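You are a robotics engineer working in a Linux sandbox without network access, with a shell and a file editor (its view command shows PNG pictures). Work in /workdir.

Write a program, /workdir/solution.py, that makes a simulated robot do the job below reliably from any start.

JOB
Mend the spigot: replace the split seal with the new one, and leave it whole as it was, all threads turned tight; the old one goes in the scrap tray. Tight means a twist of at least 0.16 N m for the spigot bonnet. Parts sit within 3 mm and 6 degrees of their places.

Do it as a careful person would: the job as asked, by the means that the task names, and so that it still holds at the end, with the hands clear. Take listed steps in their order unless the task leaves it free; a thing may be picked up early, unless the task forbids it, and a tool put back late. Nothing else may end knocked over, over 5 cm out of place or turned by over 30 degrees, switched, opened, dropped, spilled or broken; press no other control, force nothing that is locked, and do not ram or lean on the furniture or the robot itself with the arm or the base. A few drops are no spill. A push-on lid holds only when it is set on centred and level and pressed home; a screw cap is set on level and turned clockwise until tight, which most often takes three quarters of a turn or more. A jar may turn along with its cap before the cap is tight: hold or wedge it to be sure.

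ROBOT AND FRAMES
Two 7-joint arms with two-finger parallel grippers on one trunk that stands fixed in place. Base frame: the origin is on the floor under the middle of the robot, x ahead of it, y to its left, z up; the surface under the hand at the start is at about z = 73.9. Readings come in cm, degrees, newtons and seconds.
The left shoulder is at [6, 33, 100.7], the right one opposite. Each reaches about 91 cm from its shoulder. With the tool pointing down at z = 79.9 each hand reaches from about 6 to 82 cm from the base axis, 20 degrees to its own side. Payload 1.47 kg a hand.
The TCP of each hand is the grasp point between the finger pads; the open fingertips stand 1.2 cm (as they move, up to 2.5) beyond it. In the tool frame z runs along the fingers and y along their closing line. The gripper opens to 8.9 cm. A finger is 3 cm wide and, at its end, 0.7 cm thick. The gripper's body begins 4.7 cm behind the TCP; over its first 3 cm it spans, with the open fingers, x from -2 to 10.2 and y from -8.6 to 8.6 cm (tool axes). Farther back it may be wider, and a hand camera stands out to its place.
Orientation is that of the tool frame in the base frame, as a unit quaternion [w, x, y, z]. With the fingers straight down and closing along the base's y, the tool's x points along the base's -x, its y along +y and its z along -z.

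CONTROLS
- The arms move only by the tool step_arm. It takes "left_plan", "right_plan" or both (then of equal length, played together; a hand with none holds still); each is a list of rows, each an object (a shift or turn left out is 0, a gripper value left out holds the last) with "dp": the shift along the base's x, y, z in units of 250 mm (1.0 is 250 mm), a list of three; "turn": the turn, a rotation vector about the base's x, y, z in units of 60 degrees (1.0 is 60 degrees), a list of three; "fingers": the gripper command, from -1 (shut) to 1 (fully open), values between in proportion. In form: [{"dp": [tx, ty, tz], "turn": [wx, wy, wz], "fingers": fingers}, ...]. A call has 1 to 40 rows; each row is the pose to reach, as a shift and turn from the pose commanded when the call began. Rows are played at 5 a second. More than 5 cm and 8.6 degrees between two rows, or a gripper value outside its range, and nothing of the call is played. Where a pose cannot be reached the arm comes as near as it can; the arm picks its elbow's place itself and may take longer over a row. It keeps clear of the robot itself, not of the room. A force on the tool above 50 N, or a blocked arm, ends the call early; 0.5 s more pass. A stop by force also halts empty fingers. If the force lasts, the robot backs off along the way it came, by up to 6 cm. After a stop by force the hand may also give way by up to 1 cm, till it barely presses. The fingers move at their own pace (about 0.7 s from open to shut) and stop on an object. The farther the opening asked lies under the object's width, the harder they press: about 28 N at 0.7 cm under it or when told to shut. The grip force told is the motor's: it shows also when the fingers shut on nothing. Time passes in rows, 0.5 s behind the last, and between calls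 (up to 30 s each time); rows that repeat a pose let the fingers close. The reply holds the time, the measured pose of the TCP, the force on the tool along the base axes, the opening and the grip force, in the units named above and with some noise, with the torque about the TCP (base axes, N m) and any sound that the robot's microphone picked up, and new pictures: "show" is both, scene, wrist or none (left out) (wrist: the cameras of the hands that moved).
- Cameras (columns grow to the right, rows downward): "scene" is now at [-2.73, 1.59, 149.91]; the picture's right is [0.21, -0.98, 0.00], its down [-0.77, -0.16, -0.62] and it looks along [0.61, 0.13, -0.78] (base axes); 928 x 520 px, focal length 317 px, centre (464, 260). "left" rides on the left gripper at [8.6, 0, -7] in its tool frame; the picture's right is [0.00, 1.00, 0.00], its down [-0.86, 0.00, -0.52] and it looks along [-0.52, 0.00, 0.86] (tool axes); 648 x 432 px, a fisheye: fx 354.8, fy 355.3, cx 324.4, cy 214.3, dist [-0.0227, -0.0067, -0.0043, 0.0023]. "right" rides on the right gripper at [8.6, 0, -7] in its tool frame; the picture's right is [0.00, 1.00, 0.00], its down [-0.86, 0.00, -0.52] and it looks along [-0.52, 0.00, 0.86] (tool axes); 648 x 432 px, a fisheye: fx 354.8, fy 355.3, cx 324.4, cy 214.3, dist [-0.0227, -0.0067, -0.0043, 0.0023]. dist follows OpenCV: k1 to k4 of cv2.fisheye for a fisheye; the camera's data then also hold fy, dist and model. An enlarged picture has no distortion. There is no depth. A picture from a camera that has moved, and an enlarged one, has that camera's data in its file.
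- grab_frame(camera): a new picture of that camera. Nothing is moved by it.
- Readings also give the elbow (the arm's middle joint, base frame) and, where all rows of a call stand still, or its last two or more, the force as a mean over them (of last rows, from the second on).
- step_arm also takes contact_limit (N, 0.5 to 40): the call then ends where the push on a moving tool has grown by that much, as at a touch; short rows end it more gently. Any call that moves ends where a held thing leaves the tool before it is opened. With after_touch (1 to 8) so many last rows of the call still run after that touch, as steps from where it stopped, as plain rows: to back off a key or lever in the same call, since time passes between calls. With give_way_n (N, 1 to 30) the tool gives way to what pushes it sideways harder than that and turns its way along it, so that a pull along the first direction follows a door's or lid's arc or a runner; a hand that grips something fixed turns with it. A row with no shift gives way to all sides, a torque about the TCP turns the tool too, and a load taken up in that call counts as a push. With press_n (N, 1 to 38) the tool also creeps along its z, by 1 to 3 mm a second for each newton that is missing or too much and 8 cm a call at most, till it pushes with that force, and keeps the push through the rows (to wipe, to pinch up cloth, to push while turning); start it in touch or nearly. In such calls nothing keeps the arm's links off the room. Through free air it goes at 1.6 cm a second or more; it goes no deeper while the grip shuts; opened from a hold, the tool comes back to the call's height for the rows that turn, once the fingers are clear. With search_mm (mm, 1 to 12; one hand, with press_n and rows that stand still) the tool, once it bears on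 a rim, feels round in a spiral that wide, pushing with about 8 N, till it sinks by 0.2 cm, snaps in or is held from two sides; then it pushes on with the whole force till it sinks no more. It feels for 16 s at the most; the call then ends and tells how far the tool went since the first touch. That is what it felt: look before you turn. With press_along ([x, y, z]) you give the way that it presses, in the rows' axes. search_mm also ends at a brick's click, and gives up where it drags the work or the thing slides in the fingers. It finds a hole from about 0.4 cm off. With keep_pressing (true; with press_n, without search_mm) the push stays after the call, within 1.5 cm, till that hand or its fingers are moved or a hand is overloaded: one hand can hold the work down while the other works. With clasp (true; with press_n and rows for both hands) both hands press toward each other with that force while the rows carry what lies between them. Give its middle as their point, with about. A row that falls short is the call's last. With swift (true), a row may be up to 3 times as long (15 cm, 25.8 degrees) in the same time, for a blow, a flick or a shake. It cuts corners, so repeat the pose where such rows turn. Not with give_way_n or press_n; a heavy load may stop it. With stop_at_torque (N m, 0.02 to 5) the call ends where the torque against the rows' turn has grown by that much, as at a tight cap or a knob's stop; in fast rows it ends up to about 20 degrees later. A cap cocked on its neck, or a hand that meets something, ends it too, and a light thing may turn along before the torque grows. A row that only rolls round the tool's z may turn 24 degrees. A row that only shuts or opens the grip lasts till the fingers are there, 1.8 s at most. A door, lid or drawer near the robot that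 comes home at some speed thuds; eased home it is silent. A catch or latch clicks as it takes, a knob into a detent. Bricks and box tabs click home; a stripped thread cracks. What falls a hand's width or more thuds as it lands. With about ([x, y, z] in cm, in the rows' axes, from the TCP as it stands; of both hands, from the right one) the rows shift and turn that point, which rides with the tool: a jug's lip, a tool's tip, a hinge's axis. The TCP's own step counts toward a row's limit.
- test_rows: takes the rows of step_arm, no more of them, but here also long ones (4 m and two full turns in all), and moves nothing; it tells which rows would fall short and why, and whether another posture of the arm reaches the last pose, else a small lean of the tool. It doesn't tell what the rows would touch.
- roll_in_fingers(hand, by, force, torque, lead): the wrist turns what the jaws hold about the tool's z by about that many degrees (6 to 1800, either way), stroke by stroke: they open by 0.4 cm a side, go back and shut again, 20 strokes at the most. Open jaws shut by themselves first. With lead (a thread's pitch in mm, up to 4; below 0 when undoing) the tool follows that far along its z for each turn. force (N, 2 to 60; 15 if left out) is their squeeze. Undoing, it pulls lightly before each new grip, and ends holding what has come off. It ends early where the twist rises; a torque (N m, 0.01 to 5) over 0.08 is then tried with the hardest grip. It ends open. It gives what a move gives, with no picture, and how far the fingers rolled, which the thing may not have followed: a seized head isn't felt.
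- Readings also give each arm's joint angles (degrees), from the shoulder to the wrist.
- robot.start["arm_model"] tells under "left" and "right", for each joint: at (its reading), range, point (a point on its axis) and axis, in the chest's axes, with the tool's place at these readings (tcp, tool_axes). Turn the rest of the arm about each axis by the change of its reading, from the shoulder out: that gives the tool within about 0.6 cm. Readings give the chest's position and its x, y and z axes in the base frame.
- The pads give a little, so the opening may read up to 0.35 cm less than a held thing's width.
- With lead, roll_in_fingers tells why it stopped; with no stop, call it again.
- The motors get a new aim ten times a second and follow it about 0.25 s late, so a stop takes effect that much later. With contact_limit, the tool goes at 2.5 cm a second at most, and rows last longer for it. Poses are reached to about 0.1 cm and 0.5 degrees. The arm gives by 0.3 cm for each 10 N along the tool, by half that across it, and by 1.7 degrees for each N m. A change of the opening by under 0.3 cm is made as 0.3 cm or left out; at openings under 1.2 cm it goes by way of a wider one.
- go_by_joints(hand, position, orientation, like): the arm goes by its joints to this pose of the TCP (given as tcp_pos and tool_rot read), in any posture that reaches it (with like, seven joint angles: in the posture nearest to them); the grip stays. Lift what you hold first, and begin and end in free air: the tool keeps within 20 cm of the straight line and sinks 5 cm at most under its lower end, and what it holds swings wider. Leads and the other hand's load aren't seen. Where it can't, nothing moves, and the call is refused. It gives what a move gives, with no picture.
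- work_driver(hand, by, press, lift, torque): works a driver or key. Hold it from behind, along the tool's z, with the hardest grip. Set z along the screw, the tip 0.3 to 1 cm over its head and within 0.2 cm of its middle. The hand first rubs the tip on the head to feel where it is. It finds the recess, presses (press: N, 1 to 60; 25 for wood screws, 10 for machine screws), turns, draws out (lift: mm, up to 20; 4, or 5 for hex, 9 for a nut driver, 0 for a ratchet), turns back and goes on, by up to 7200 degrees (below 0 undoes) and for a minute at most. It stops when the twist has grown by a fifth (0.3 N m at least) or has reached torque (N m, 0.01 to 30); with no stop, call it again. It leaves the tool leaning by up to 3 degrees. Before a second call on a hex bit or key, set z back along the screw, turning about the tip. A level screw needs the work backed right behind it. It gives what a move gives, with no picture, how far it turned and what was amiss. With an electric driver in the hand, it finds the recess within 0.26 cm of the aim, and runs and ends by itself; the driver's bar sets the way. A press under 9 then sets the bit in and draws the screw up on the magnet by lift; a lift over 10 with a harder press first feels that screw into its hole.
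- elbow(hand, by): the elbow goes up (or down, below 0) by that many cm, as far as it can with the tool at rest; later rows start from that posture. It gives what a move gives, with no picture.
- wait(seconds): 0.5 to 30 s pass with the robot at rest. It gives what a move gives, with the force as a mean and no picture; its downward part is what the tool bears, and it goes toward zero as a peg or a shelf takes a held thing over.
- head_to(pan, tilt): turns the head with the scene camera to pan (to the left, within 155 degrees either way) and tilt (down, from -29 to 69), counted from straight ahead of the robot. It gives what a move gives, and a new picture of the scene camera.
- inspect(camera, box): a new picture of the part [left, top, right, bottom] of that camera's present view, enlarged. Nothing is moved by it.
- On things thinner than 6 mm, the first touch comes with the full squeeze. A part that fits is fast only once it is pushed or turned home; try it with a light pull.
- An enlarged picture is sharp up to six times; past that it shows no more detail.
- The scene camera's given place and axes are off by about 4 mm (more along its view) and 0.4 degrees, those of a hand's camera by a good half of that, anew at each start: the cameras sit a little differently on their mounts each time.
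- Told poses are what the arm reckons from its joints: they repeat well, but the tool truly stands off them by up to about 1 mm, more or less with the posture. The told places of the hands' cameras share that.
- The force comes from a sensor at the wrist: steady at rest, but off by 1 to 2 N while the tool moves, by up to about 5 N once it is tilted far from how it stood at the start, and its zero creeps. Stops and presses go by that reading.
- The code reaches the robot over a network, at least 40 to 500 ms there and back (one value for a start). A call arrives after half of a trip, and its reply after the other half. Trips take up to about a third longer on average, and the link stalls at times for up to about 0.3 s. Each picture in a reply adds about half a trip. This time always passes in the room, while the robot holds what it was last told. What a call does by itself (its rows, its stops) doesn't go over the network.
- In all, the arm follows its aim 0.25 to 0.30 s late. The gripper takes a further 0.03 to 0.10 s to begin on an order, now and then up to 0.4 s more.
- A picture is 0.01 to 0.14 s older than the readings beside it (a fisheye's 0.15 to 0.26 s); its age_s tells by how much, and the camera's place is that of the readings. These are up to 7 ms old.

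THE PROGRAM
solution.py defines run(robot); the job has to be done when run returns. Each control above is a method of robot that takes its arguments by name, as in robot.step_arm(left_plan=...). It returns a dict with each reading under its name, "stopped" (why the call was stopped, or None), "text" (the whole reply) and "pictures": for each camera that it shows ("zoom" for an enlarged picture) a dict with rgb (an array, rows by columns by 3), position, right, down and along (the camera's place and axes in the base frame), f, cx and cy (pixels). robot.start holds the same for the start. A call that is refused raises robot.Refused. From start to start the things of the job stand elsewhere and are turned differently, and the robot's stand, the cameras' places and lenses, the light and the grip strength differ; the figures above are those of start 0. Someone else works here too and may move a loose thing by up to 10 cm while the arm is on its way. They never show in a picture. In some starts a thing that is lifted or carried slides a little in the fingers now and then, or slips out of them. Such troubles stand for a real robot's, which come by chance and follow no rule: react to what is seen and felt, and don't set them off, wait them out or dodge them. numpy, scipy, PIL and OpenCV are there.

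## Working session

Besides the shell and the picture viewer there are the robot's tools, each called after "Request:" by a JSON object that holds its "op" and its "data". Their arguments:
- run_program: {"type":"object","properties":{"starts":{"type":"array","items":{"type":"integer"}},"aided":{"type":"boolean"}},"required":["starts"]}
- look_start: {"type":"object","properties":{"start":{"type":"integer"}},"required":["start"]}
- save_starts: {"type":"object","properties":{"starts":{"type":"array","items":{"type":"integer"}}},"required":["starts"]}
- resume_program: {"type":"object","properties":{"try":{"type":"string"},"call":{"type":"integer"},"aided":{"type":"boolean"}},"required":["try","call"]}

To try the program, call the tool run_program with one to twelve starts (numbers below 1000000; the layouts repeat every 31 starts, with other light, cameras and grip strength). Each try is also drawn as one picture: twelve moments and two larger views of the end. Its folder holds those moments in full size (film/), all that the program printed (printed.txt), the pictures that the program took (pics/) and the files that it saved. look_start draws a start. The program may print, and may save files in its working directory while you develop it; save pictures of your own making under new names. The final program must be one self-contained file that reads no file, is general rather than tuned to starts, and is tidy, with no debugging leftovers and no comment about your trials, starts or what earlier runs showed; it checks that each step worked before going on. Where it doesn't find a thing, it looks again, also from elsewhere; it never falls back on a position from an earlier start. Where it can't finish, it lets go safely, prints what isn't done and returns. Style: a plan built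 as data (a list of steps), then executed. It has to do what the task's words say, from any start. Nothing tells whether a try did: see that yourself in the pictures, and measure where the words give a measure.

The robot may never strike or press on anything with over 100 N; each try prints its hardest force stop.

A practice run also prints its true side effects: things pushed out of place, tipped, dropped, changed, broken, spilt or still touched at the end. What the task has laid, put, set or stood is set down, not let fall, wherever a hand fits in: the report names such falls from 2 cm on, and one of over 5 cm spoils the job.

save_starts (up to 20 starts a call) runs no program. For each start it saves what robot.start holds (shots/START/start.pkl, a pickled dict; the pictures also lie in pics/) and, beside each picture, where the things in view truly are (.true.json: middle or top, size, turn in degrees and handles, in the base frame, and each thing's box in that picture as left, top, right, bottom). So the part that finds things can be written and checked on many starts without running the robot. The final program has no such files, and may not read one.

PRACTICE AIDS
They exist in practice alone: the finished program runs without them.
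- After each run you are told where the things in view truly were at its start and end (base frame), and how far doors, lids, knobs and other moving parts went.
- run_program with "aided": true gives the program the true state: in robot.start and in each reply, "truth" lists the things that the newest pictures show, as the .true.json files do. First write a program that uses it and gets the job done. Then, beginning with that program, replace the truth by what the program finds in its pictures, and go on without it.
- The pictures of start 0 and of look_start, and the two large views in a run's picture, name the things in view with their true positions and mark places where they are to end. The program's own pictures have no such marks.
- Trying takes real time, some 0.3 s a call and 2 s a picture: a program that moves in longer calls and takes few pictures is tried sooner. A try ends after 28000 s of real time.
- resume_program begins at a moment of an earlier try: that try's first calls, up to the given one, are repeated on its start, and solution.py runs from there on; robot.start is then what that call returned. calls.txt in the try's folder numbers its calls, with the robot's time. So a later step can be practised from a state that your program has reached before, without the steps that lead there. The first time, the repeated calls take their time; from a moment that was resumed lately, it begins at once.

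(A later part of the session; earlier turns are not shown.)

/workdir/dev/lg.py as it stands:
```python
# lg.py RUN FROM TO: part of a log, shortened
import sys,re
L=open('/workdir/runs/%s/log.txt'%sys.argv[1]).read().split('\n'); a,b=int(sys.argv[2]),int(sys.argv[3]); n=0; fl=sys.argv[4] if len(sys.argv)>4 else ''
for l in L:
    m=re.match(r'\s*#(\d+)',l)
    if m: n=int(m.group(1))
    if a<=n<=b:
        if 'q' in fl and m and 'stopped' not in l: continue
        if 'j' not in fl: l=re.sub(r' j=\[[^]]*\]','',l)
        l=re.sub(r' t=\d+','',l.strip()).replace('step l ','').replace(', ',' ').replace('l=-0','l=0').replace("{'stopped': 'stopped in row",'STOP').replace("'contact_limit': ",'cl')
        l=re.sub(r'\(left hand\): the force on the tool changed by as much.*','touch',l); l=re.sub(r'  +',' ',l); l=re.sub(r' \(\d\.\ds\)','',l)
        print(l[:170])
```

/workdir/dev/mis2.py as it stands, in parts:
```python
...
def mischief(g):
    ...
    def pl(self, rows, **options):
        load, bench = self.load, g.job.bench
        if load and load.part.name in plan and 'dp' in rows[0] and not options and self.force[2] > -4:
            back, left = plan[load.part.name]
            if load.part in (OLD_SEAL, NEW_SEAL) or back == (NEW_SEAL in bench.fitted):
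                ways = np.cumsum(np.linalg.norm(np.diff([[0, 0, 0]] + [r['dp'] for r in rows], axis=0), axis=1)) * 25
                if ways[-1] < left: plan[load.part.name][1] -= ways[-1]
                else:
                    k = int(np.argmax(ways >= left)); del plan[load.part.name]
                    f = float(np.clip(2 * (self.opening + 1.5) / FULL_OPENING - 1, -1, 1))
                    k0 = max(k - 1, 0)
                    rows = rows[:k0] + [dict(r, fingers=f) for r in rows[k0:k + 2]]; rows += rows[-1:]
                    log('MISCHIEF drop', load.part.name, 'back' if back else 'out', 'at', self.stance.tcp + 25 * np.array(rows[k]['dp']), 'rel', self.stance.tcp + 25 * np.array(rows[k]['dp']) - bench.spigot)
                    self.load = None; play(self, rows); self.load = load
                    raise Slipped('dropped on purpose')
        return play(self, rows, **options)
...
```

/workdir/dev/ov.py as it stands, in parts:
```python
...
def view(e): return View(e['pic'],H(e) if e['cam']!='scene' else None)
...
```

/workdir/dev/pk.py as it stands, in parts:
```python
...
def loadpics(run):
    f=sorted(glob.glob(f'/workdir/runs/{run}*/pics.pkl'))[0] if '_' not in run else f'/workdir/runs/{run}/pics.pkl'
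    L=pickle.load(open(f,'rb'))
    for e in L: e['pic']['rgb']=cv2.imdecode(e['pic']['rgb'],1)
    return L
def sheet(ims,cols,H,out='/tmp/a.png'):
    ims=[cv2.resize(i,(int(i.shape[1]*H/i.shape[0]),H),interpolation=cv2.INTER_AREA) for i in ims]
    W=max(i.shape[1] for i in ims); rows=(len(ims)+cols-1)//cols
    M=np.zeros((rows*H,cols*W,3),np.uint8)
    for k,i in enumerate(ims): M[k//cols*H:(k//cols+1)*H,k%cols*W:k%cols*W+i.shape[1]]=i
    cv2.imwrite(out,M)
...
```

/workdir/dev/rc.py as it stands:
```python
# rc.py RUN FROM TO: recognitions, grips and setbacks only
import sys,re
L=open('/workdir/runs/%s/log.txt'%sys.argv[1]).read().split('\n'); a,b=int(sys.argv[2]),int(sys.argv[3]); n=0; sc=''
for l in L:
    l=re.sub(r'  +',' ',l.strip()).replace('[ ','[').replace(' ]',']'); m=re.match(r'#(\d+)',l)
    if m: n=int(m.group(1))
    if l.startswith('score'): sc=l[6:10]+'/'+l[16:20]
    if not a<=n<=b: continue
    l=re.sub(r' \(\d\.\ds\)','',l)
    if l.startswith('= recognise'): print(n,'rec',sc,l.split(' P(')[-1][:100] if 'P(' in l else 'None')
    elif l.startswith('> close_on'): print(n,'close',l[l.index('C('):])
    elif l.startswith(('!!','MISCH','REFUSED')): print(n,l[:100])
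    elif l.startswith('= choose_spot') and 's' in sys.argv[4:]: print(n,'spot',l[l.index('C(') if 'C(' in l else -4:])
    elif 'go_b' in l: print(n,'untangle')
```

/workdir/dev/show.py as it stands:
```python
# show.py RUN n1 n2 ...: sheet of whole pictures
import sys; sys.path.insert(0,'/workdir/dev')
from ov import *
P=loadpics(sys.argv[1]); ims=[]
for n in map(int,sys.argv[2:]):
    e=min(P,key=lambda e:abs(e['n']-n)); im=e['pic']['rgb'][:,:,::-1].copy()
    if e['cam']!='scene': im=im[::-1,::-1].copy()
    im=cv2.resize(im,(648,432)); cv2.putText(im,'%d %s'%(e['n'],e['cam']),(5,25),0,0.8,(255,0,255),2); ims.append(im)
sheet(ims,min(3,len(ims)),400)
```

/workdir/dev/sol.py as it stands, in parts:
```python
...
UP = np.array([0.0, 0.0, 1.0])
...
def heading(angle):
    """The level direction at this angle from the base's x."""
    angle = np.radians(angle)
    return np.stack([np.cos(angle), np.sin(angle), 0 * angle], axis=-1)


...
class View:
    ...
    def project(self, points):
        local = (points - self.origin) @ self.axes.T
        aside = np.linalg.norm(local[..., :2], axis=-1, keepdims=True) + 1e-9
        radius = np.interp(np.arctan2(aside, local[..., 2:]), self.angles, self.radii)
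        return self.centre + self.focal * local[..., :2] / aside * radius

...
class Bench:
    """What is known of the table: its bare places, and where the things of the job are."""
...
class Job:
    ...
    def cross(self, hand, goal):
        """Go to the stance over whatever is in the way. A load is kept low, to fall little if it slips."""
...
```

Request:
{"op": "run_program", "data": {"starts": [24,25,26,27,28,29,30,13], "aided": true}}

```text
start 24: the program ran to its end; ended at 764 s after 365 calls; force stops 0; side effects: none; picture: runs/020_start24/film.png
truly, at the start (base frame, cm): new seal middle [52.6, -5.6, 75.9], turned 28.0 degrees; spigot stem middle [55.0, 20.0, 85.9], turned -90.0 degrees; spigot bonnet middle [55.0, 20.0, 84.4], turned -90.0 degrees; scrap top [42.4, 8.3, 74.4], turned -21.0 degrees; scrap tray middle [42.4, 8.3, 75.1], turned -21.0 degrees
truly, at the end (base frame, cm): spigot stem middle [55.0, 20.0, 85.9], turned -90.0 degrees; spigot bonnet middle [55.0, 20.0, 84.4], turned -24.0 degrees; split seal middle [42.1, 8.2, 75.7], turned 153.0 degrees; scrap top [42.4, 8.2, 74.4], turned -21.0 degrees; dispenser knob middle [48.9, 73.9, 76.2], turned -90.0 degrees; granola name card middle [55.5, 73.9, 76.1], turned -90.0 degrees; portion wheel middle [37.2, 73.0, 76.1], turned -90.0 degrees; wheel chute middle [63.5, 72.5, 77.3], turned -90.0 degrees
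Setback: dropped on purpose.
Setback: dropped on purpose.
Setback: dropped on purpose.
Setback: the new seal slipped out of the fingers.
The spigot is mended.
calls 365 time 764 cpu 17

start 25: the program ran to its end; ended at 610 s after 267 calls; force stops 0; side effects: none; picture: runs/020_start25/film.png
truly, at the start (base frame, cm): new seal middle [65.7, 18.8, 75.9], turned 160.0 degrees; spigot stem middle [65.0, 10.0, 85.9], turned -90.0 degrees; spigot bonnet middle [65.0, 10.0, 84.4], turned -90.0 degrees; scrap top [69.8, -13.0, 74.4], turned -83.0 degrees
truly, at the end (base frame, cm): spigot stem middle [65.0, 10.0, 85.9], turned 68.0 degrees; spigot bonnet middle [65.0, 10.0, 84.4], turned 28.0 degrees; split seal middle [69.0, -10.2, 76.3], turned -11.0 degrees; scrap top [69.8, -13.0, 74.4], turned -83.0 degrees; portion wheel middle [47.2, 63.0, 76.1], turned -90.0 degrees; dispenser knob middle [58.9, 63.9, 76.2], turned -90.0 degrees; granola name card middle [65.5, 63.9, 76.1], turned -90.0 degrees; portion wheel middle [47.2, 71.5, 76.1], turned -90.0 degrees; dispenser knob middle [58.9, 71.5, 76.2], turned -90.0 degrees; wheel chute middle [73.5, 62.5, 77.3], turned -90.0 degrees; drying rest middle [60.0, 71.5, 74.9], turned -90.0 degrees; almonds name card middle [65.5, 71.5, 76.1], turned -90.0 degrees
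Setback: dropped on purpose.
Setback: dropped on purpose.
Setback: dropped on purpose.
The spigot is mended.
calls 267 time 610 cpu 12

start 26: the program ran to its end; ended at 400 s after 201 calls; force stops 0; side effects: none; picture: runs/020_start26/film.png
truly, at the start (base frame, cm): new seal middle [43.3, 13.2, 75.9], turned 133.0 degrees; spigot stem middle [55.0, 20.0, 85.9], turned -90.0 degrees; spigot bonnet middle [55.0, 20.0, 84.4], turned -90.0 degrees; scrap top [58.6, 3.4, 74.4], turned 48.0 degrees; scrap tray middle [58.6, 3.4, 75.1], turned 48.0 degrees
truly, at the end (base frame, cm): new seal middle [55.1, 20.0, 82.5], turned 141.0 degrees; spigot stem middle [59.1, 23.2, 77.6], turned -155.0 degrees; spigot bonnet middle [58.0, 34.1, 76.5], turned -28.0 degrees; split seal middle [57.9, 4.0, 75.7], turned -132.0 degrees; scrap top [58.6, 3.4, 74.4], turned 48.0 degrees; dispenser knob middle [48.9, 73.9, 76.2], turned -90.0 degrees; granola name card middle [55.5, 73.9, 76.1], turned -90.0 degrees; portion wheel middle [37.2, 73.0, 76.1], turned -90.0 degrees; wheel chute middle [63.5, 72.5, 77.3], turned -90.0 degrees
Setback: dropped on purpose.
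Setback: dropped on purpose.
Setback: dropped on purpose.
Setback: no hand can get at the stem.
Setback: no hand can get at the stem.
Setback: the stem was not where the fingers went.
Setback: the stem was not where the fingers went.
Setback: no hand can get at the stem.
Setback: no hand can get at the stem.
Not done: put the stem back (no hand can get at the stem); screw the bonnet on; check that the bonnet is tight.
calls 201 time 400 cpu 15

start 27: the program ran to its end; ended at 700 s after 268 calls; force stops 0; side effects: none; picture: runs/020_start27/film.png
truly, at the start (base frame, cm): new seal middle [51.1, -0.5, 75.9], turned 92.0 degrees; spigot stem middle [65.0, 10.0, 85.9], turned -90.0 degrees; spigot bonnet middle [65.0, 10.0, 84.4], turned -90.0 degrees; scrap top [63.3, -5.4, 74.4], turned 117.0 degrees
truly, at the end (base frame, cm): spigot stem middle [65.0, 10.0, 85.9], turned -88.0 degrees; spigot bonnet middle [65.0, 10.0, 84.4], turned -24.0 degrees; split seal middle [63.6, -5.0, 75.7], turned -60.0 degrees; scrap top [63.3, -5.4, 74.4], turned 117.0 degrees; portion wheel middle [47.2, 63.0, 76.1], turned -90.0 degrees; dispenser knob middle [58.9, 63.9, 76.2], turned -90.0 degrees; granola name card middle [65.5, 63.9, 76.1], turned -90.0 degrees; portion wheel middle [47.2, 71.5, 76.1], turned -90.0 degrees; dispenser knob middle [58.9, 71.5, 76.2], turned -90.0 degrees; wheel chute middle [73.5, 62.5, 77.3], turned -90.0 degrees; drying rest middle [60.0, 71.5, 74.9], turned -90.0 degrees; almonds name card middle [65.5, 71.5, 76.1], turned -90.0 degrees
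Setback: dropped on purpose.
Setback: dropped on purpose.
Setback: dropped on purpose.
Setback: dropped on purpose.
The spigot is mended.
calls 268 time 700 cpu 12

start 28: the program ran to its end; ended at 620 s after 284 calls; force stops 0; side effects: none; picture: runs/020_start28/film.png
truly, at the start (base frame, cm): new seal middle [61.5, -4.7, 75.9], turned -125.0 degrees; spigot stem middle [65.0, 10.0, 85.9], turned -90.0 degrees; spigot bonnet middle [65.0, 10.0, 84.4], turned -90.0 degrees; scrap top [49.5, -12.7, 74.4], turned 65.0 degrees; scrap tray middle [49.5, -12.7, 75.1], turned 65.0 degrees
truly, at the end (base frame, cm): spigot stem middle [65.0, 9.9, 85.9], turned -90.0 degrees; spigot bonnet middle [65.0, 10.0, 84.4], turned -25.0 degrees; split seal middle [49.7, -12.7, 75.7], turned -113.0 degrees; scrap top [49.5, -12.7, 74.4], turned 65.0 degrees; portion wheel middle [47.2, 63.0, 76.1], turned -90.0 degrees; dispenser knob middle [58.9, 63.9, 76.2], turned -90.0 degrees; granola name card middle [65.5, 63.9, 76.1], turned -90.0 degrees; portion wheel middle [47.2, 71.5, 76.1], turned -90.0 degrees; dispenser knob middle [58.9, 71.5, 76.2], turned -90.0 degrees; wheel chute middle [73.5, 62.5, 77.3], turned -90.0 degrees; drying rest middle [60.0, 71.5, 74.9], turned -90.0 degrees; almonds name card middle [65.5, 71.5, 76.1], turned -90.0 degrees
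Setback: dropped on purpose.
Setback: dropped on purpose.
Setback: dropped on purpose.
The spigot is mended.
calls 284 time 620 cpu 13

start 29: the program ran to its end; ended at 665 s after 326 calls; force stops 0; side effects: none; picture: runs/020_start29/film.png
truly, at the start (base frame, cm): new seal middle [50.2, 0.7, 75.9], turned -13.0 degrees; spigot stem middle [60.0, 10.0, 85.9], turned -90.0 degrees; spigot bonnet middle [60.0, 10.0, 84.4], turned -90.0 degrees; scrap top [65.1, -12.3, 74.4], turned -128.0 degrees; scrap tray middle [65.1, -12.3, 75.1], turned -128.0 degrees
truly, at the end (base frame, cm): new seal middle [59.9, 9.4, 83.9], turned -4.0 degrees; spigot stem middle [54.1, 23.9, 77.1], turned -90.0 degrees; spigot bonnet middle [62.7, 19.4, 76.5], turned -38.0 degrees; split seal middle [65.7, -12.9, 75.7], turned -121.0 degrees; scrap top [65.2, -12.5, 74.4], turned -129.0 degrees; dispenser knob middle [53.9, 63.9, 76.2], turned -90.0 degrees; portion wheel middle [42.2, 63.0, 76.1], turned -90.0 degrees; granola name card middle [60.5, 63.9, 76.1], turned -90.0 degrees; wheel chute middle [68.5, 62.5, 77.3], turned -90.0 degrees; dispenser knob middle [53.9, 71.5, 76.2], turned -90.0 degrees; portion wheel middle [42.2, 71.5, 76.1], turned -90.0 degrees; almonds name card middle [60.5, 71.5, 76.1], turned -90.0 degrees; drying rest middle [55.0, 71.5, 74.9], turned -90.0 degrees; wheel chute middle [68.5, 71.5, 77.3], turned -90.0 degrees
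Setback: dropped on purpose.
Setback: dropped on purpose.
Setback: dropped on purpose.
Not done: push the new seal home (the new seal is nowhere to be seen); put the stem back; screw the bonnet on; check that the bonnet is tight.
calls 326 time 665 cpu 13

start 30: the program ran to its end; ended at 796 s after 443 calls; force stops 0; side effects: bt bonnet is still touched; picture: runs/020_start30/film.png
truly, at the start (base frame, cm): new seal middle [73.2, 5.7, 75.9], turned 87.0 degrees; spigot stem middle [65.0, 15.0, 85.9], turned -90.0 degrees; spigot bonnet middle [65.0, 15.0, 84.4], turned -90.0 degrees; scrap top [60.3, -6.1, 74.4], turned 22.0 degrees; scrap tray middle [60.3, -6.1, 75.1], turned 22.0 degrees
truly, at the end (base frame, cm): spigot stem middle [65.3, 14.9, 86.0], turned 115.0 degrees; spigot bonnet middle [64.0, 41.3, 80.6], turned -1.0 degrees; split seal middle [60.4, -6.4, 75.7], turned 23.0 degrees; scrap top [60.3, -6.2, 74.4], turned 22.0 degrees; wheel chute middle [73.5, 67.5, 77.3], turned -90.0 degrees; granola name card middle [65.5, 68.9, 76.1], turned -90.0 degrees; dispenser knob middle [58.9, 68.9, 76.2], turned -90.0 degrees; portion wheel middle [47.2, 68.0, 76.1], turned -90.0 degrees; almonds name card middle [65.5, 76.5, 76.1], turned -90.0 degrees; drying rest middle [60.0, 76.5, 74.9], turned -90.0 degrees; dispenser knob middle [58.9, 76.5, 76.2], turned -90.0 degrees; wheel chute middle [73.5, 76.5, 77.3], turned -90.0 degrees; portion wheel middle [47.2, 76.5, 76.1], turned -90.0 degrees; spigot leaflet middle [91.8, 6.1, 87.3], turned -92.0 degrees; dispenser knob middle [58.9, 84.1, 76.2], turned -90.0 degrees
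Setback: dropped on purpose.
Setback: dropped on purpose.
Setback: dropped on purpose.
Setback: dropped on purpose.
Setback: the bonnet cannot be brought upright.
Setback: the bonnet did not touch down where it should.
Setback: the bonnet did not touch down where it should.
Setback: the bonnet did not touch down where it should.
Setback: the bonnet did not touch down where it should.
Setback: the bonnet did not touch down where it should.
Setback: the bonnet did not touch down where it should.
Setback: the bonnet did not touch down where it should.
Setback: the bonnet did not touch down where it should.
Setback: the bonnet did not touch down where it should.
Setback: the bonnet did not touch down where it should.
Not done: screw the bonnet on (the bonnet did not touch down where it should); check that the bonnet is tight; clear the hands (the bonnet did not touch down where it should).
calls 443 time 796 cpu 22

start 13: the program ran to its end; ended at 748 s after 355 calls; force stops 0; side effects: none; picture: runs/020_start13/film.png
truly, at the start (base frame, cm): new seal middle [40.5, -11.6, 75.9], turned -152.0 degrees; spigot stem middle [60.0, 0.0, 85.9], turned -90.0 degrees; spigot bonnet middle [60.0, 0.0, 84.4], turned -90.0 degrees; scrap top [60.1, -25.6, 74.4], turned 74.0 degrees
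truly, at the end (base frame, cm): spigot stem middle [60.0, 0.0, 85.9], turned -90.0 degrees; spigot bonnet middle [60.0, 0.0, 84.4], turned 9.0 degrees; split seal middle [59.7, -25.6, 76.3], turned -2.0 degrees; scrap top [60.1, -25.7, 74.4], turned 74.0 degrees; dispenser knob middle [53.9, 53.9, 76.2], turned -90.0 degrees; portion wheel middle [42.2, 53.0, 76.1], turned -90.0 degrees; granola name card middle [60.5, 53.9, 76.1], turned -90.0 degrees; dispenser knob middle [53.9, 61.5, 76.2], turned -90.0 degrees; portion wheel middle [42.2, 61.5, 76.1], turned -90.0 degrees; wheel chute middle [68.5, 52.5, 77.3], turned -90.0 degrees; almonds name card middle [60.5, 61.5, 76.1], turned -90.0 degrees; drying rest middle [55.0, 61.5, 74.9], turned -90.0 degrees; dispenser knob middle [53.9, 69.1, 76.2], turned -90.0 degrees; scrap tray middle [60.1, -25.7, 75.1], turned 74.0 degrees; wheel chute middle [68.5, 61.5, 77.3], turned -90.0 degrees
Setback: the bonnet slipped out of the fingers.
Setback: dropped on purpose.
Setback: dropped on purpose.
Setback: dropped on purpose.
Setback: the bonnet slipped out of the fingers.
The spigot is mended.
calls 355 time 748 cpu 17
```

```bash
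cd /workdir; grep -h MISCHIEF runs/020_start*/log.txt | sed 's/^ *//; s/MISCHIEF drop //; s/at \[.*\] rel//' | tr '\n' ';'; echo; python dev/rc.py 020_start26 130 300 | head -40; echo; python dev/rc.py 020_start29 95 170 | head; echo;  python dev/rc.py 020_start30 200 400 s | head -70
```

```text
split seal out  [-0.17 -6.81 13.23];new seal out  [-11.38  -6.77   9.33];bonnet back  [ 1.55  6.33 16.98];bonnet out  [ 5.04 14.02  7.95];split seal out  [-6.74 -6.11 10.12];new seal out  [-0.62 -6.6  14.44];split seal out  [  3.49 -22.53  10.  ];stem back  [ 0.    0.03 17.22];bonnet back  [ 2.14 12.47 11.1 ];stem out  [ 3.89  4.23 16.87];split seal out  [  2.69 -13.42  10.06];new seal out  [-9.2  -5.29 10.04];bonnet out  [ 0.   -0.1  16.72];split seal out  [-0.92 -8.76 10.05];new seal out  [-3.08 -2.34 16.33];stem back  [-5.97 12.36  8.89];bonnet out  [ 0.05 -0.08 18.63];split seal out  [-3.15 -5.05 16.31];new seal out  [ -3.12 -12.8    9.38];bonnet out  [ 3.   10.45 13.55];split seal out  [ 1.15 -5.57 16.49];new seal out  [ 0.   -0.01 15.21];stem out  [-4.39  8.1   9.2 ];split seal out  [-1.27 -5.41 16.3 ];new seal out  [-9.61 -9.35  7.33];bonnet back  [ 1.88  9.35 11.13];
138 rec 0.68/0.46 [43.98 3.5 74.] [0. 0. 1.]) err [-0.02 -0.1 -0.02] tilt 0
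141 rec 0.65/0.45 [43.93 3.66 74.] [0. 0. 1.]) err [-0.07 0.06 -0.02] tilt 0
142 close C(0.0 left S([43.93 3.66 79.1] y90 l0) w1.5)
175 rec 0.63/0.38 [59.06 23.09 74.45] [0. 0. 1.]) err [-0.04 -0.11 -0.05] tilt 0
175 !! pick Setback no hand can get at the stem
177 rec 0.63/0.35 [59.06 23.09 74.45] [0. 0. 1.]) err [-0.04 -0.11 -0.05] tilt 0
177 !! pick Setback no hand can get at the stem
180 rec 0.67/0.44 [59.12 23.18 74.45] [0. 0. 1.]) err [0.02 -0.02 -0.05] tilt 0
185 rec 0.61/0.39 [59.19 23.06 74.45] [0. 0. 1.]) err [0.09 -0.14 -0.05] tilt 0
185 close C(11.2 left S([58.73 23.85 77.47] y120 l50) w2.4)
187 !! close_on Setback the stem was not where the fingers went
189 rec 0.63/0.38 [59.2 23.1 74.45] [0. 0. 1.]) err [0.1 -0.1 -0.05] tilt 0
194 rec 0.63/0.29 [59.12 23.12 74.45] [0. 0. 1.]) err [0.02 -0.08 -0.05] tilt 0
194 close C(10.2 left S([59.12 23.53 77.68] y90 l20) w2.4)
196 !! close_on Setback the stem was not where the fingers went
198 rec 0.64/0.31 [59.08 23.09 74.45] [0. 0. 1.]) err [-0.02 -0.11 -0.05] tilt 0
198 !! pick Setback no hand can get at the stem
200 rec 0.66/0.30 [59.08 23.1 74.45] [0. 0. 1.]) err [-0.02 -0.1 -0.05] tilt 0
200 !! pick Setback no hand can get at the stem

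110 rec 0.63/0.31 [64.15 -11.89 75.72] [0.86 -0.51 0.]) err [0.07 0.05 0.02] tilt 90
113 rec 0.66/0.48 [50.27 0.69 74.] [0. 0. 1.]) err [0.07 -0.01 -0.02] tilt 0
116 rec 0.66/0.48 [50.29 0.7 74.] [0. 0. 1.]) err [0.09 -0. -0.02] tilt 0
116 close C(0.0 left S([50.29 0.7 79.1] y90 l0) w1.5)
125 MISCHIEF drop new seal out at [60. 10.04 89.21] rel [0. -0.01 15.21]
126 !! lower_on Slipped dropped on purpose
130 rec 0.27/0.26 None
134 rec 0.14/0.13 None
137 rec 0.35/0.31 None
153 rec 0.17/0.14 None

201 rec 0.66/0.28 [58.16 29.98 75.46] [0.3 0.95 -0.14]) err [0.08 -0.09 0.03] tilt 98
201 close C(4.1 left S([59.1 32.97 76.77] y72 l62) w2.4)
207 spot C(1.5 left S([57.51 30.5 77.19] y72 l-30) w2.4)
210 spot C(1.4 left S([57.51 28.5 77.19] y72 l-30) w2.4)
217 rec 0.55/0.09 [57.98 29.77 74.] [0. 0. 1.]) err [-0.02 0.07 0.] tilt 0
220 rec 0.62/0.19 [58. 29.74 74.] [0. 0. 1.]) err [-0. 0.04 0.] tilt 0
220 close C(0.0 left S([58. 29.74 78.7] y90 l0) w1.8)
240 rec 0.74/0.53 [68.05 30.02 74.] [0. 0. 1.]) err [0.05 0.02 -0.03] tilt 0
242 rec 0.74/0.53 [68.05 30.01 74.] [0. 0. 1.]) err [0.05 0.01 -0.03] tilt 0
242 close C(0.1 left S([68.05 30.01 77.45] y75 l0) w4.4)
248 MISCHIEF drop bonnet back at [66.9 24.38 85.13] rel [1.88 9.35 11.13]
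249 !! lower_on Slipped dropped on purpose
253 rec 0.04/0.03 None
258 rec 0.00/0.00 None
263 rec 0.73/0.59 [64.14 39.91 78.95] [0. 0. -1.]) err [0.14 0.11 -0.12] tilt 176
266 rec 0.76/0.63 [64.12 39.93 78.95] [0. 0. -1.]) err [0.12 0.13 -0.12] tilt 176
266 close C(2.6 left S([64.12 39.36 77.41] y90 l-28) w4.4)
272 spot C(1.4 left S([66. 35.63 76.74] y90 l62) w4.3)
275 spot C(0.8 left S([68. 33.63 76.74] y90 l62) w4.3)
278 spot C(0.4 left S([68. 33.63 76.74] y90 l62) w4.3)
284 rec 0.78/0.77 [68.02 30.23 76.19] [0.01 1. 0.]) err [0.05 -0.09 -0.01] tilt 90
288 rec 0.78/0.77 [68. 30.24 76.19] [0.01 1. 0.]) err [0.02 -0.09 -0.01] tilt 90
288 close C(4.0 left S([68.03 33.9 76.77] y89 l62) w4.4)
294 spot C(0.9 left S([67.99 35.44 77.63] y89 l-28) w4.3)
297 spot C(0.6 left S([67.99 35.44 77.63] y90 l-28) w4.3)
303 rec 0.77/0.64 [68.01 36.05 78.95] [0. 0. -1.]) err [0.01 0.05 -0.03] tilt 180
307 rec 0.77/0.64 [68.01 36.08 78.95] [0. 0. -1.]) err [0.01 0.08 -0.03] tilt 180
307 close C(2.6 left S([68.01 35.51 77.41] y90 l-28) w4.4)
313 spot C(0.6 left S([68. 33.68 76.74] y90 l62) w4.3)
316 spot C(0.4 left S([68. 33.68 76.74] y90 l62) w4.2)
322 rec 0.76/0.74 [67.36 30.21 76.19] [0.01 1. 0.]) err [0.08 -0.01 -0.01] tilt 90
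326 rec 0.76/0.75 [67.39 30.23 76.19] [0. 1. 0.]) err [0.09 0. -0.01] tilt 90
326 close C(4.0 left S([67.4 33.89 76.77] y90 l62) w4.4)
332 spot C(0.9 left S([67.98 35.46 77.71] y89 l-28) w4.4)
335 spot C(0.6 left S([67.98 35.46 77.71] y89 l-28) w4.4)
341 rec 0.76/0.63 [68. 36.09 78.95] [0. 0. -1.]) err [0. -0.01 -0.03] tilt 180
345 rec 0.75/0.63 [67.99 36.12 78.95] [0. 0. -1.]) err [-0.01 0.02 -0.03] tilt 180
345 close C(2.6 left S([67.99 35.55 77.41] y90 l-28) w4.4)
351 spot C(0.6 left S([68. 33.72 76.81] y90 l62) w4.4)
354 spot C(0.4 left S([68. 33.72 76.81] y90 l62) w4.4)
360 rec 0.77/0.75 [66.81 30.22 76.19] [-0.01 1. 0.]) err [-0.01 -0.11 -0.01] tilt 90
364 rec 0.77/0.75 [66.8 30.24 76.19] [-0.01 1. 0.]) err [-0.02 -0.08 -0.01] tilt 90
364 close C(4.0 left S([66.77 33.9 76.77] y90 l62) w4.4)
370 spot C(0.9 left S([68. 35.4 77.73] y90 l-28) w4.4)
373 spot C(0.6 left S([68. 35.4 77.73] y90 l-28) w4.4)
377 !! fetch Setback the bonnet cannot be brought upright
379 rec 0.77/0.65 [68.01 36.09 78.95] [0. 0. -1.]) err [0.01 0.09 -0.03] tilt 180
389 untangle
392 rec 0.76/0.64 [68.04 36.05 78.95] [0. 0. -1.]) err [0.04 0.05 -0.03] tilt 180
392 close C(3.0 left S([68.32 36.53 77.41] y240 l-28) w4.4)
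398 spot C(2.9 left S([64. 40.39 76.74] y270 l62) w4.4)
```

```bash
cd /workdir; python dev/lg.py 020_start30 379 412 j | cut -c1-150; python dev/show.py 020_start30 284 288 404 ; cp /tmp/a.png /tmp/b.png; python dev/show.py 020_start29 130 134 137
```

```text
#379 look left
score 0.77 next 0.65 least 0.38
= recognise bonnet P([68.01 36.09 78.95] [ 0. 0. -1.]) err [ 0.01 0.09 -0.03] tilt 180
= locate P([68.01 36.09 78.95] [ 0. 0. -1.]) err [ 0.01 0.09 -0.03] tilt 180
= choose_grip bonnet C(3.0 left S([68.29 36.58 77.41] y240 l-28) w4.4)
#380 p=[67.96 35.42 84.7] y=90 l=-28 F=[-1.2 -0.5 0.2] T=-0.09 o=6.97 j=[9 39 -3 84 -29 64 -68]
#381 p=[67.86 35.86 85.16] y=143 l=-28 F=[-0.4 0.0 0.1] T=0.00 o=6.92 j=[5 74 -8 18 -9 110 -37]
#382 p=[67.86 35.85 85.19] y=142 l=-28 F=[-0.3 -0.1 0.3] T=0.00 o=6.97 j=[5 74 -8 18 -9 110 -37]
#383 p=[67.68 35.85 85.1] y=144 l=-28 F=[-0.5 0.0 0.1] T=-0.03 o=6.92 j=[5 75 -8 18 -9 111 -36]
#384 p=[67.66 35.83 85.19] y=145 l=-28 F=[-0.4 0.1 0.4] T=0.00 o=6.92 j=[5 71 -8 24 -8 108 -35]
#385 p=[67.56 35.78 85.16] y=146 l=-28 F=[-0.3 -0.2 0.4] T=-0.02 o=6.97 j=[5 71 -8 24 -8 108 -34]
#386 p=[67.48 35.82 85.16] y=147 l=-28 F=[-0.5 0.0 0.3] T=-0.02 o=6.97 j=[5 71 -8 24 -7 108 -33]
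#387 p=[67.36 35.8 86.03] y=147 l=-28 F=[-0.5 0.1 0.2] T=-0.03 o=6.97 j=[5 70 -8 24 -8 109 -34]
#388 p=[47.93 45.01 106.01] y=147 l=-28 F=[-0.5 -0.1 0.4] T=-0.03 o=6.97 j=[2 9 -9 91 -16 102 -40]
#389 go_b l p=[47.96 45.0 105.99] y=196 l=0 F=[0.0 0.1 0.4] T=0.00 o=6.92 j=[-15 -8 -1 111 0 78 0] {'position': [47.99 45.0 106.0] 'orientation': [-8.
#390 p=[68.28 36.57 85.96] y=240 l=-28 F=[0.3 0.2 0.0] T=-0.01 o=6.92 j=[-12 56 2 51 19 92 47]
#392 look left
score 0.76 next 0.64 least 0.38
= recognise bonnet P([68.04 36.05 78.95] [ 0. 0. -1.]) err [ 0.04 0.05 -0.03] tilt 180
> close_on left bonnet P([68.04 36.05 78.95] [ 0. 0. -1.]) C(3.0 left S([68.32 36.53 77.41] y240 l-28) w4.4)
#393 p=[68.27 36.55 77.35] y=240 l=-28 F=[0.2 0.4 0.2] T=-0.01 o=6.97 j=[-12 61 2 56 19 83 44] {cl6}
#395 look left
#396 p=[68.27 36.55 77.36] y=240 l=-28 F=[0.1 0.4 0.3] T=0.00 o=4.37 j=[-12 61 2 56 19 83 44]
#398 look left
= fit_load bonnet (P([-1.41 -0. -0.9 ] [0.49 0. 0.87]) 0.77) err [-0.11 -0.21 -0.16] tilt 180
= pick left
> set_down left .
= choose_spot bonnet C(2.9 left S([64. 40.39 76.74] y270 l62) w4.4)
#399 p=[64.1 40.38 81.29] y=270 l=62 F=[-1.6 -0.7 0.4] T=-0.21 o=4.37 j=[41 54 -38 92 -35 62 124]
#401 look left
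= choose_spot bonnet C(1.6 left S([64. 40.39 76.74] y270 l62) w4.4)
#402 p=[64.34 40.33 79.4] y=270 l=62 F=[-1.7 -0.8 0.5] T=-0.22 o=4.37 j=[40 56 -38 92 -34 60 126] {cl4} STOP 5 (left hand): the arm was blocked (hand 
#403 p=[63.99 40.35 81.2] y=270 l=62 F=[-1.6 -0.7 0.2] T=-0.22 o=4.37 j=[41 54 -38 93 -35 62 124] {'stops so far': 1}
!! set_down Setback the bonnet did not touch down where it should
> screw_on
> lower_on bonnet 15.00 8.85
> fetch bonnet
> set_down left .
= choose_spot bonnet C(1.6 left S([64. 40.39 76.74] y270 l62) w4.4)
#405 look left
= choose_spot bonnet C(1.6 left S([64. 40.39 76.74] y270 l62) w4.4)
#406 p=[64.43 40.35 79.4] y=270 l=62 F=[-1.4 -0.9 0.5] T=-0.20 o=4.37 j=[40 56 -38 92 -34 60 126] {cl4} STOP 6 (left hand): the arm was blocked; the c
#407 p=[64.03 40.36 81.15] y=270 l=62 F=[-1.7 -0.8 0.2] T=-0.22 o=4.37 j=[41 54 -38 93 -35 62 124] {'stops so far': 2}
!! set_down Setback the bonnet did not touch down where it should
> screw_on
> lower_on bonnet 15.00 8.85
> fetch bonnet
> set_down left .
= choose_spot bonnet C(1.6 left S([64. 40.39 76.74] y270 l62) w4.4)
#409 look left
= choose_spot bonnet C(1.6 left S([64. 40.39 76.74] y270 l62) w4.4)
#410 p=[64.25 40.34 79.56] y=270 l=62 F=[-1.5 -0.8 0.3] T=-0.20 o=4.37 j=[41 56 -38 92 -34 61 125] {cl4} STOP 5 (left hand): the arm was blocked (hand
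#411 p=[63.95 40.31 81.19] y=270 l=62 F=[-1.5 -0.8 0.2] T=-0.20 o=4.37 j=[41 54 -38 93 -35 62 124] {'stops so far': 3}
!! set_down Setback the bonnet did not touch down where it should
> screw_on
> lower_on bonnet 15.00 8.85
> fetch bonnet
> set_down left .
= choose_spot bonnet C(1.6 left S([64. 40.39 76.74] y270 l62) w4.4)
```

```bash
cd /workdir; python dev/lg.py 020_start26 185 197 j | cut -c1-150; cp /tmp/a.png /tmp/c.png; python dev/show.py 020_start26 175 185 194; python -c "
import cv2,numpy as np
cv2.imwrite('/tmp/a.png',np.vstack([cv2.imread('/tmp/%s.png'%k) for k in 'bca']))"
```

```text
#185 look left
score 0.00 next 0.00 least 0.50
= on_spigot stem None
score 0.61 next 0.39 least 0.38
= recognise stem P([59.19 23.06 74.45] [0. 0. 1.]) err [ 0.09 -0.14 -0.05] tilt 0
> close_on left stem P([59.19 23.06 74.45] [0. 0. 1.]) C(11.2 left S([58.73 23.85 77.47] y120 l50) w2.4)
#186 p=[58.73 23.95 84.29] y=120 l=50 F=[-0.3 0.4 0.8] T=-0.01 o=5.00 j=[-23 18 22 127 78 38 -129] {cl6} STOP 4 touch
#187 p=[58.71 23.9 86.07] y=120 l=50 F=[0.1 0.0 -0.1] T=-0.01 o=5.00 j=[-23 15 22 128 77 39 -127]
!! close_on Setback the stem was not where the fingers went
> fit_stem stem
> lower_on stem 10.37 8.80
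> fetch stem
> pick stem
> locate stem
#189 look left
score 0.00 next 0.00 least 0.50
= on_spigot stem None
score 0.63 next 0.38 least 0.38
= recognise stem P([59.2 23.1 74.45] [0. 0. 1.]) err [ 0.1 -0.1 -0.05] tilt 0
= locate P([59.2 23.1 74.45] [0. 0. 1.]) err [ 0.1 -0.1 -0.05] tilt 0
= choose_grip stem C(10.2 left S([59.2 23.51 77.68] y90 l20) w2.4)
#190 p=[58.76 23.9 86.04] y=120 l=0 F=[0.1 0.1 0.0] T=0.00 o=5.00 j=[-1 20 12 110 -6 51 -46]
#191 p=[59.14 23.43 86.02] y=90 l=0 F=[-0.1 0.2 0.1] T=-0.01 o=5.00 j=[-4 21 16 109 -7 51 -75]
#192 p=[59.18 23.58 85.97] y=90 l=20 F=[-0.2 -0.2 -0.1] T=0.01 o=5.00 j=[-16 21 21 112 17 48 -98]
#194 look left
score 0.00 next 0.00 least 0.50
= on_spigot stem None
score 0.63 next 0.29 least 0.38
= recognise stem P([59.12 23.12 74.45] [0. 0. 1.]) err [ 0.02 -0.08 -0.05] tilt 0
> close_on left stem P([59.12 23.12 74.45] [0. 0. 1.]) C(10.2 left S([59.12 23.53 77.68] y90 l20) w2.4)
#195 p=[59.22 23.54 83.45] y=90 l=20 F=[0.2 0.4 0.5] T=-0.02 o=5.00 j=[-15 24 20 112 17 46 -98] {cl6} STOP 5 touch
#196 p=[59.13 23.54 86.09] y=90 l=20 F=[-0.1 0.0 -0.3] T=0.00 o=5.00 j=[-16 21 21 112 17 49 -98]
!! close_on Setback the stem was not where the fingers went
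> fit_stem stem
> lower_on stem 10.37 8.80
> fetch stem
> pick stem
> locate stem
```

View /tmp/a.png

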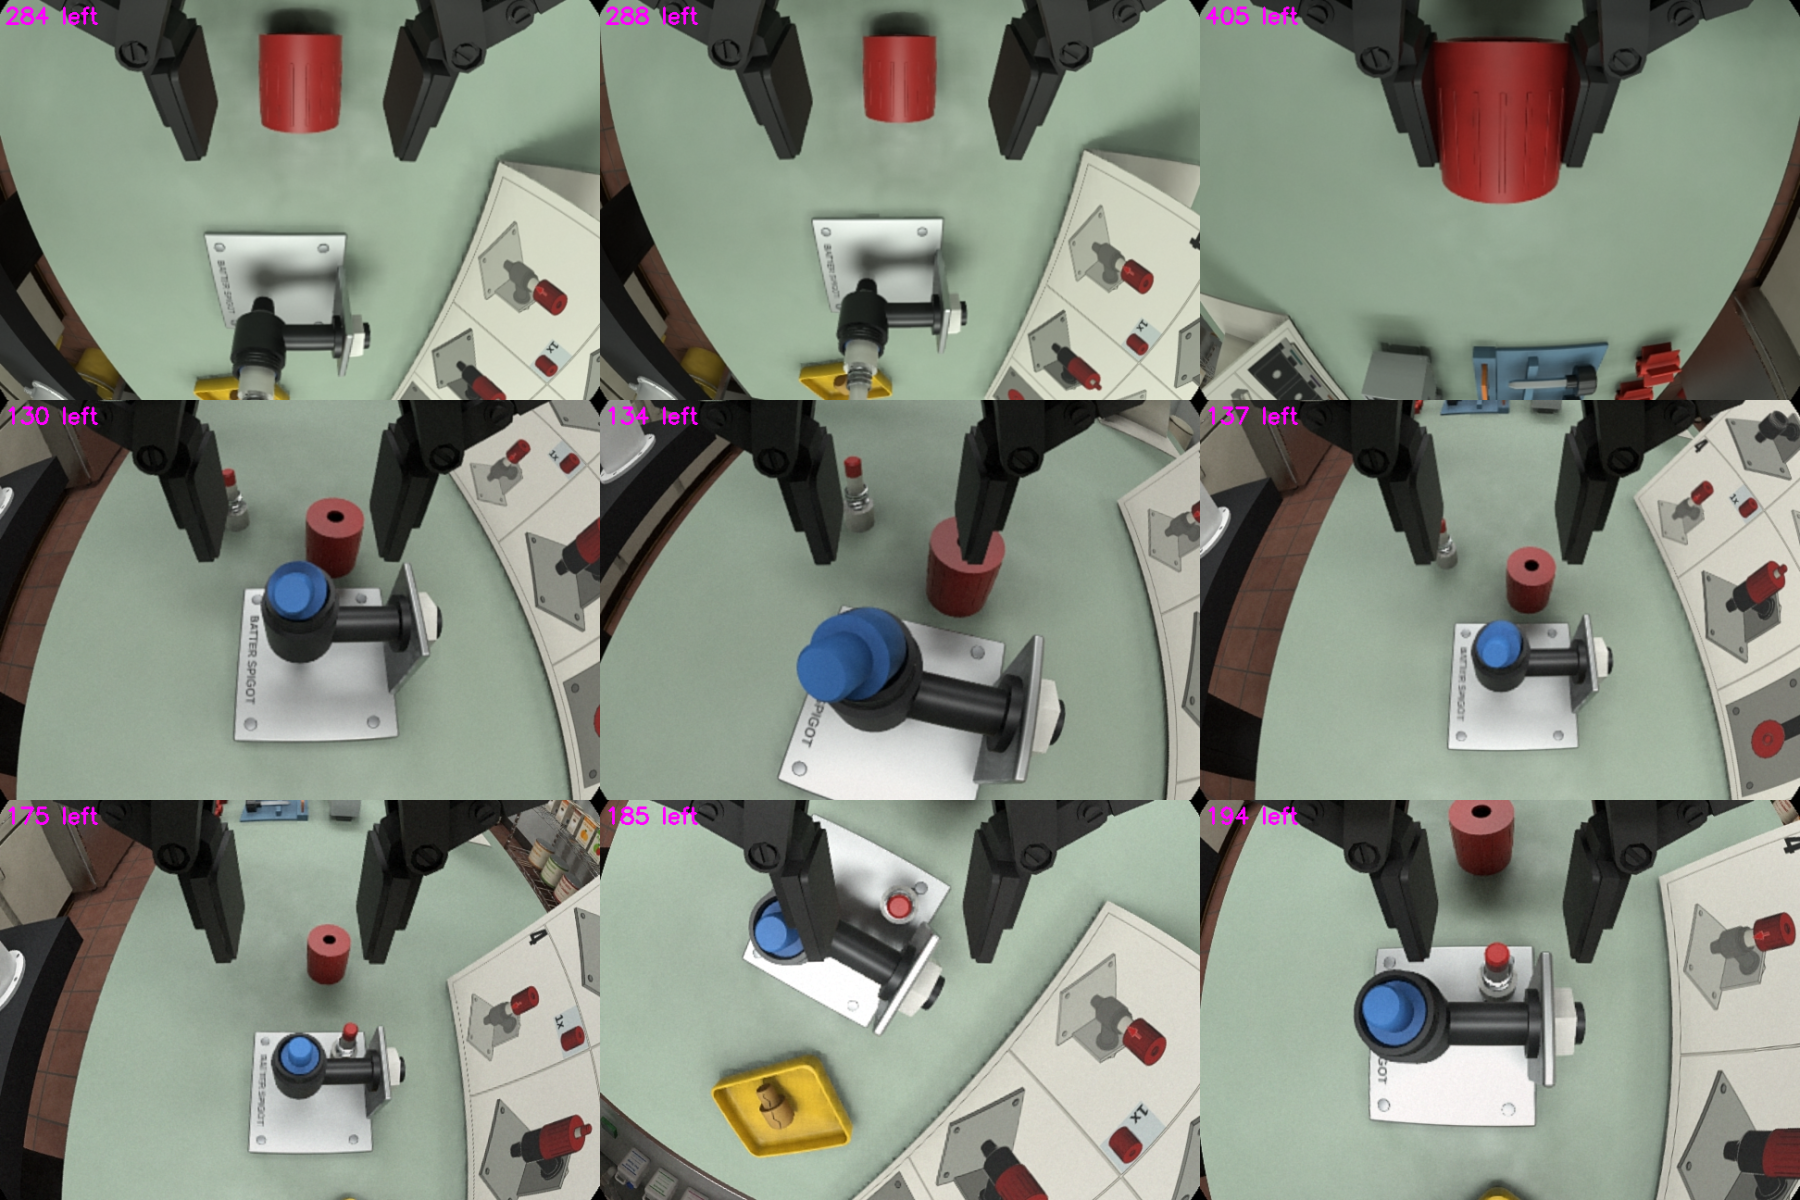

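```bash
cd /workdir/dev; python ds.py 018 019 020 >/dev/null; cat > t9.py <<'X'
from ds import *
def wire(b):
    L=[]
    def box(x0,x1,y,z0,z1):
        for x in (x0,x1): L.append([(x,-y,z0),(x,y,z0),(x,y,z1),(x,-y,z1),(x,-y,z0)])
    def cx(x,r,z): L.append([(x,r*np.cos(a),z+r*np.sin(a)) for a in np.linspace(0,6.283,30)])
    def cz(z,r): L.append([(r*np.cos(a),r*np.sin(a),z) for a in np.linspace(0,6.283,30)])
    box(BX,BX+0.45,BY,0.45,BZ); cx(2.2,PR,PZ); cx(BX,PR,PZ); cx(BX+.45,NR,PZ); cx(NX,NR,PZ); cx(EX,PR,PZ)
    cz(9.05,1.75); cz(7.8,1.95); cz(4.6,1.95); cz(2.2,0.6)
    return [b.spigot+np.array(l)@[b.pipe,np.cross(UP,b.pipe),UP] for l in L]
BX,BY,BZ,PR,PZ,NR,NX,EX=6.0,3.0,9.0,0.9,6.0,1.8,7.4,8.0
ims=[]
for run,n in (('020_start26',194),('020_start29',130),('020_start30',284),('018_start20',270),('018_start22',332),('018_start16',141)):
    e=[e for e in loadpics(run) if e['n']==n][0]; v=view(e); b=Bench(); b.spigot=e['spigot']; b.pipe=heading(0.0)
    im=e['pic']['rgb'][:,:,::-1].copy(); K=3; R=110; c=v.project(b.spigot+[3,0,5]); x0,y0=int(c[0]-R),int(c[1]-R)
    big=cv2.warpAffine(im,np.float32([[K,0,-K*x0+1],[0,K,-K*y0+1]]),(2*R*K,2*R*K),flags=cv2.INTER_CUBIC); big=(255*(big/255.)**0.6).astype(np.uint8)
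    for l in wire(b): cv2.polylines(big,[((v.project(l)-[x0,y0])*K+1).astype(np.int32)],False,(0,0,255),1)
    ims.append(big[::-1,::-1])
sheet(ims,3,600)
X
python t9.py
```

```text
(no output)
```

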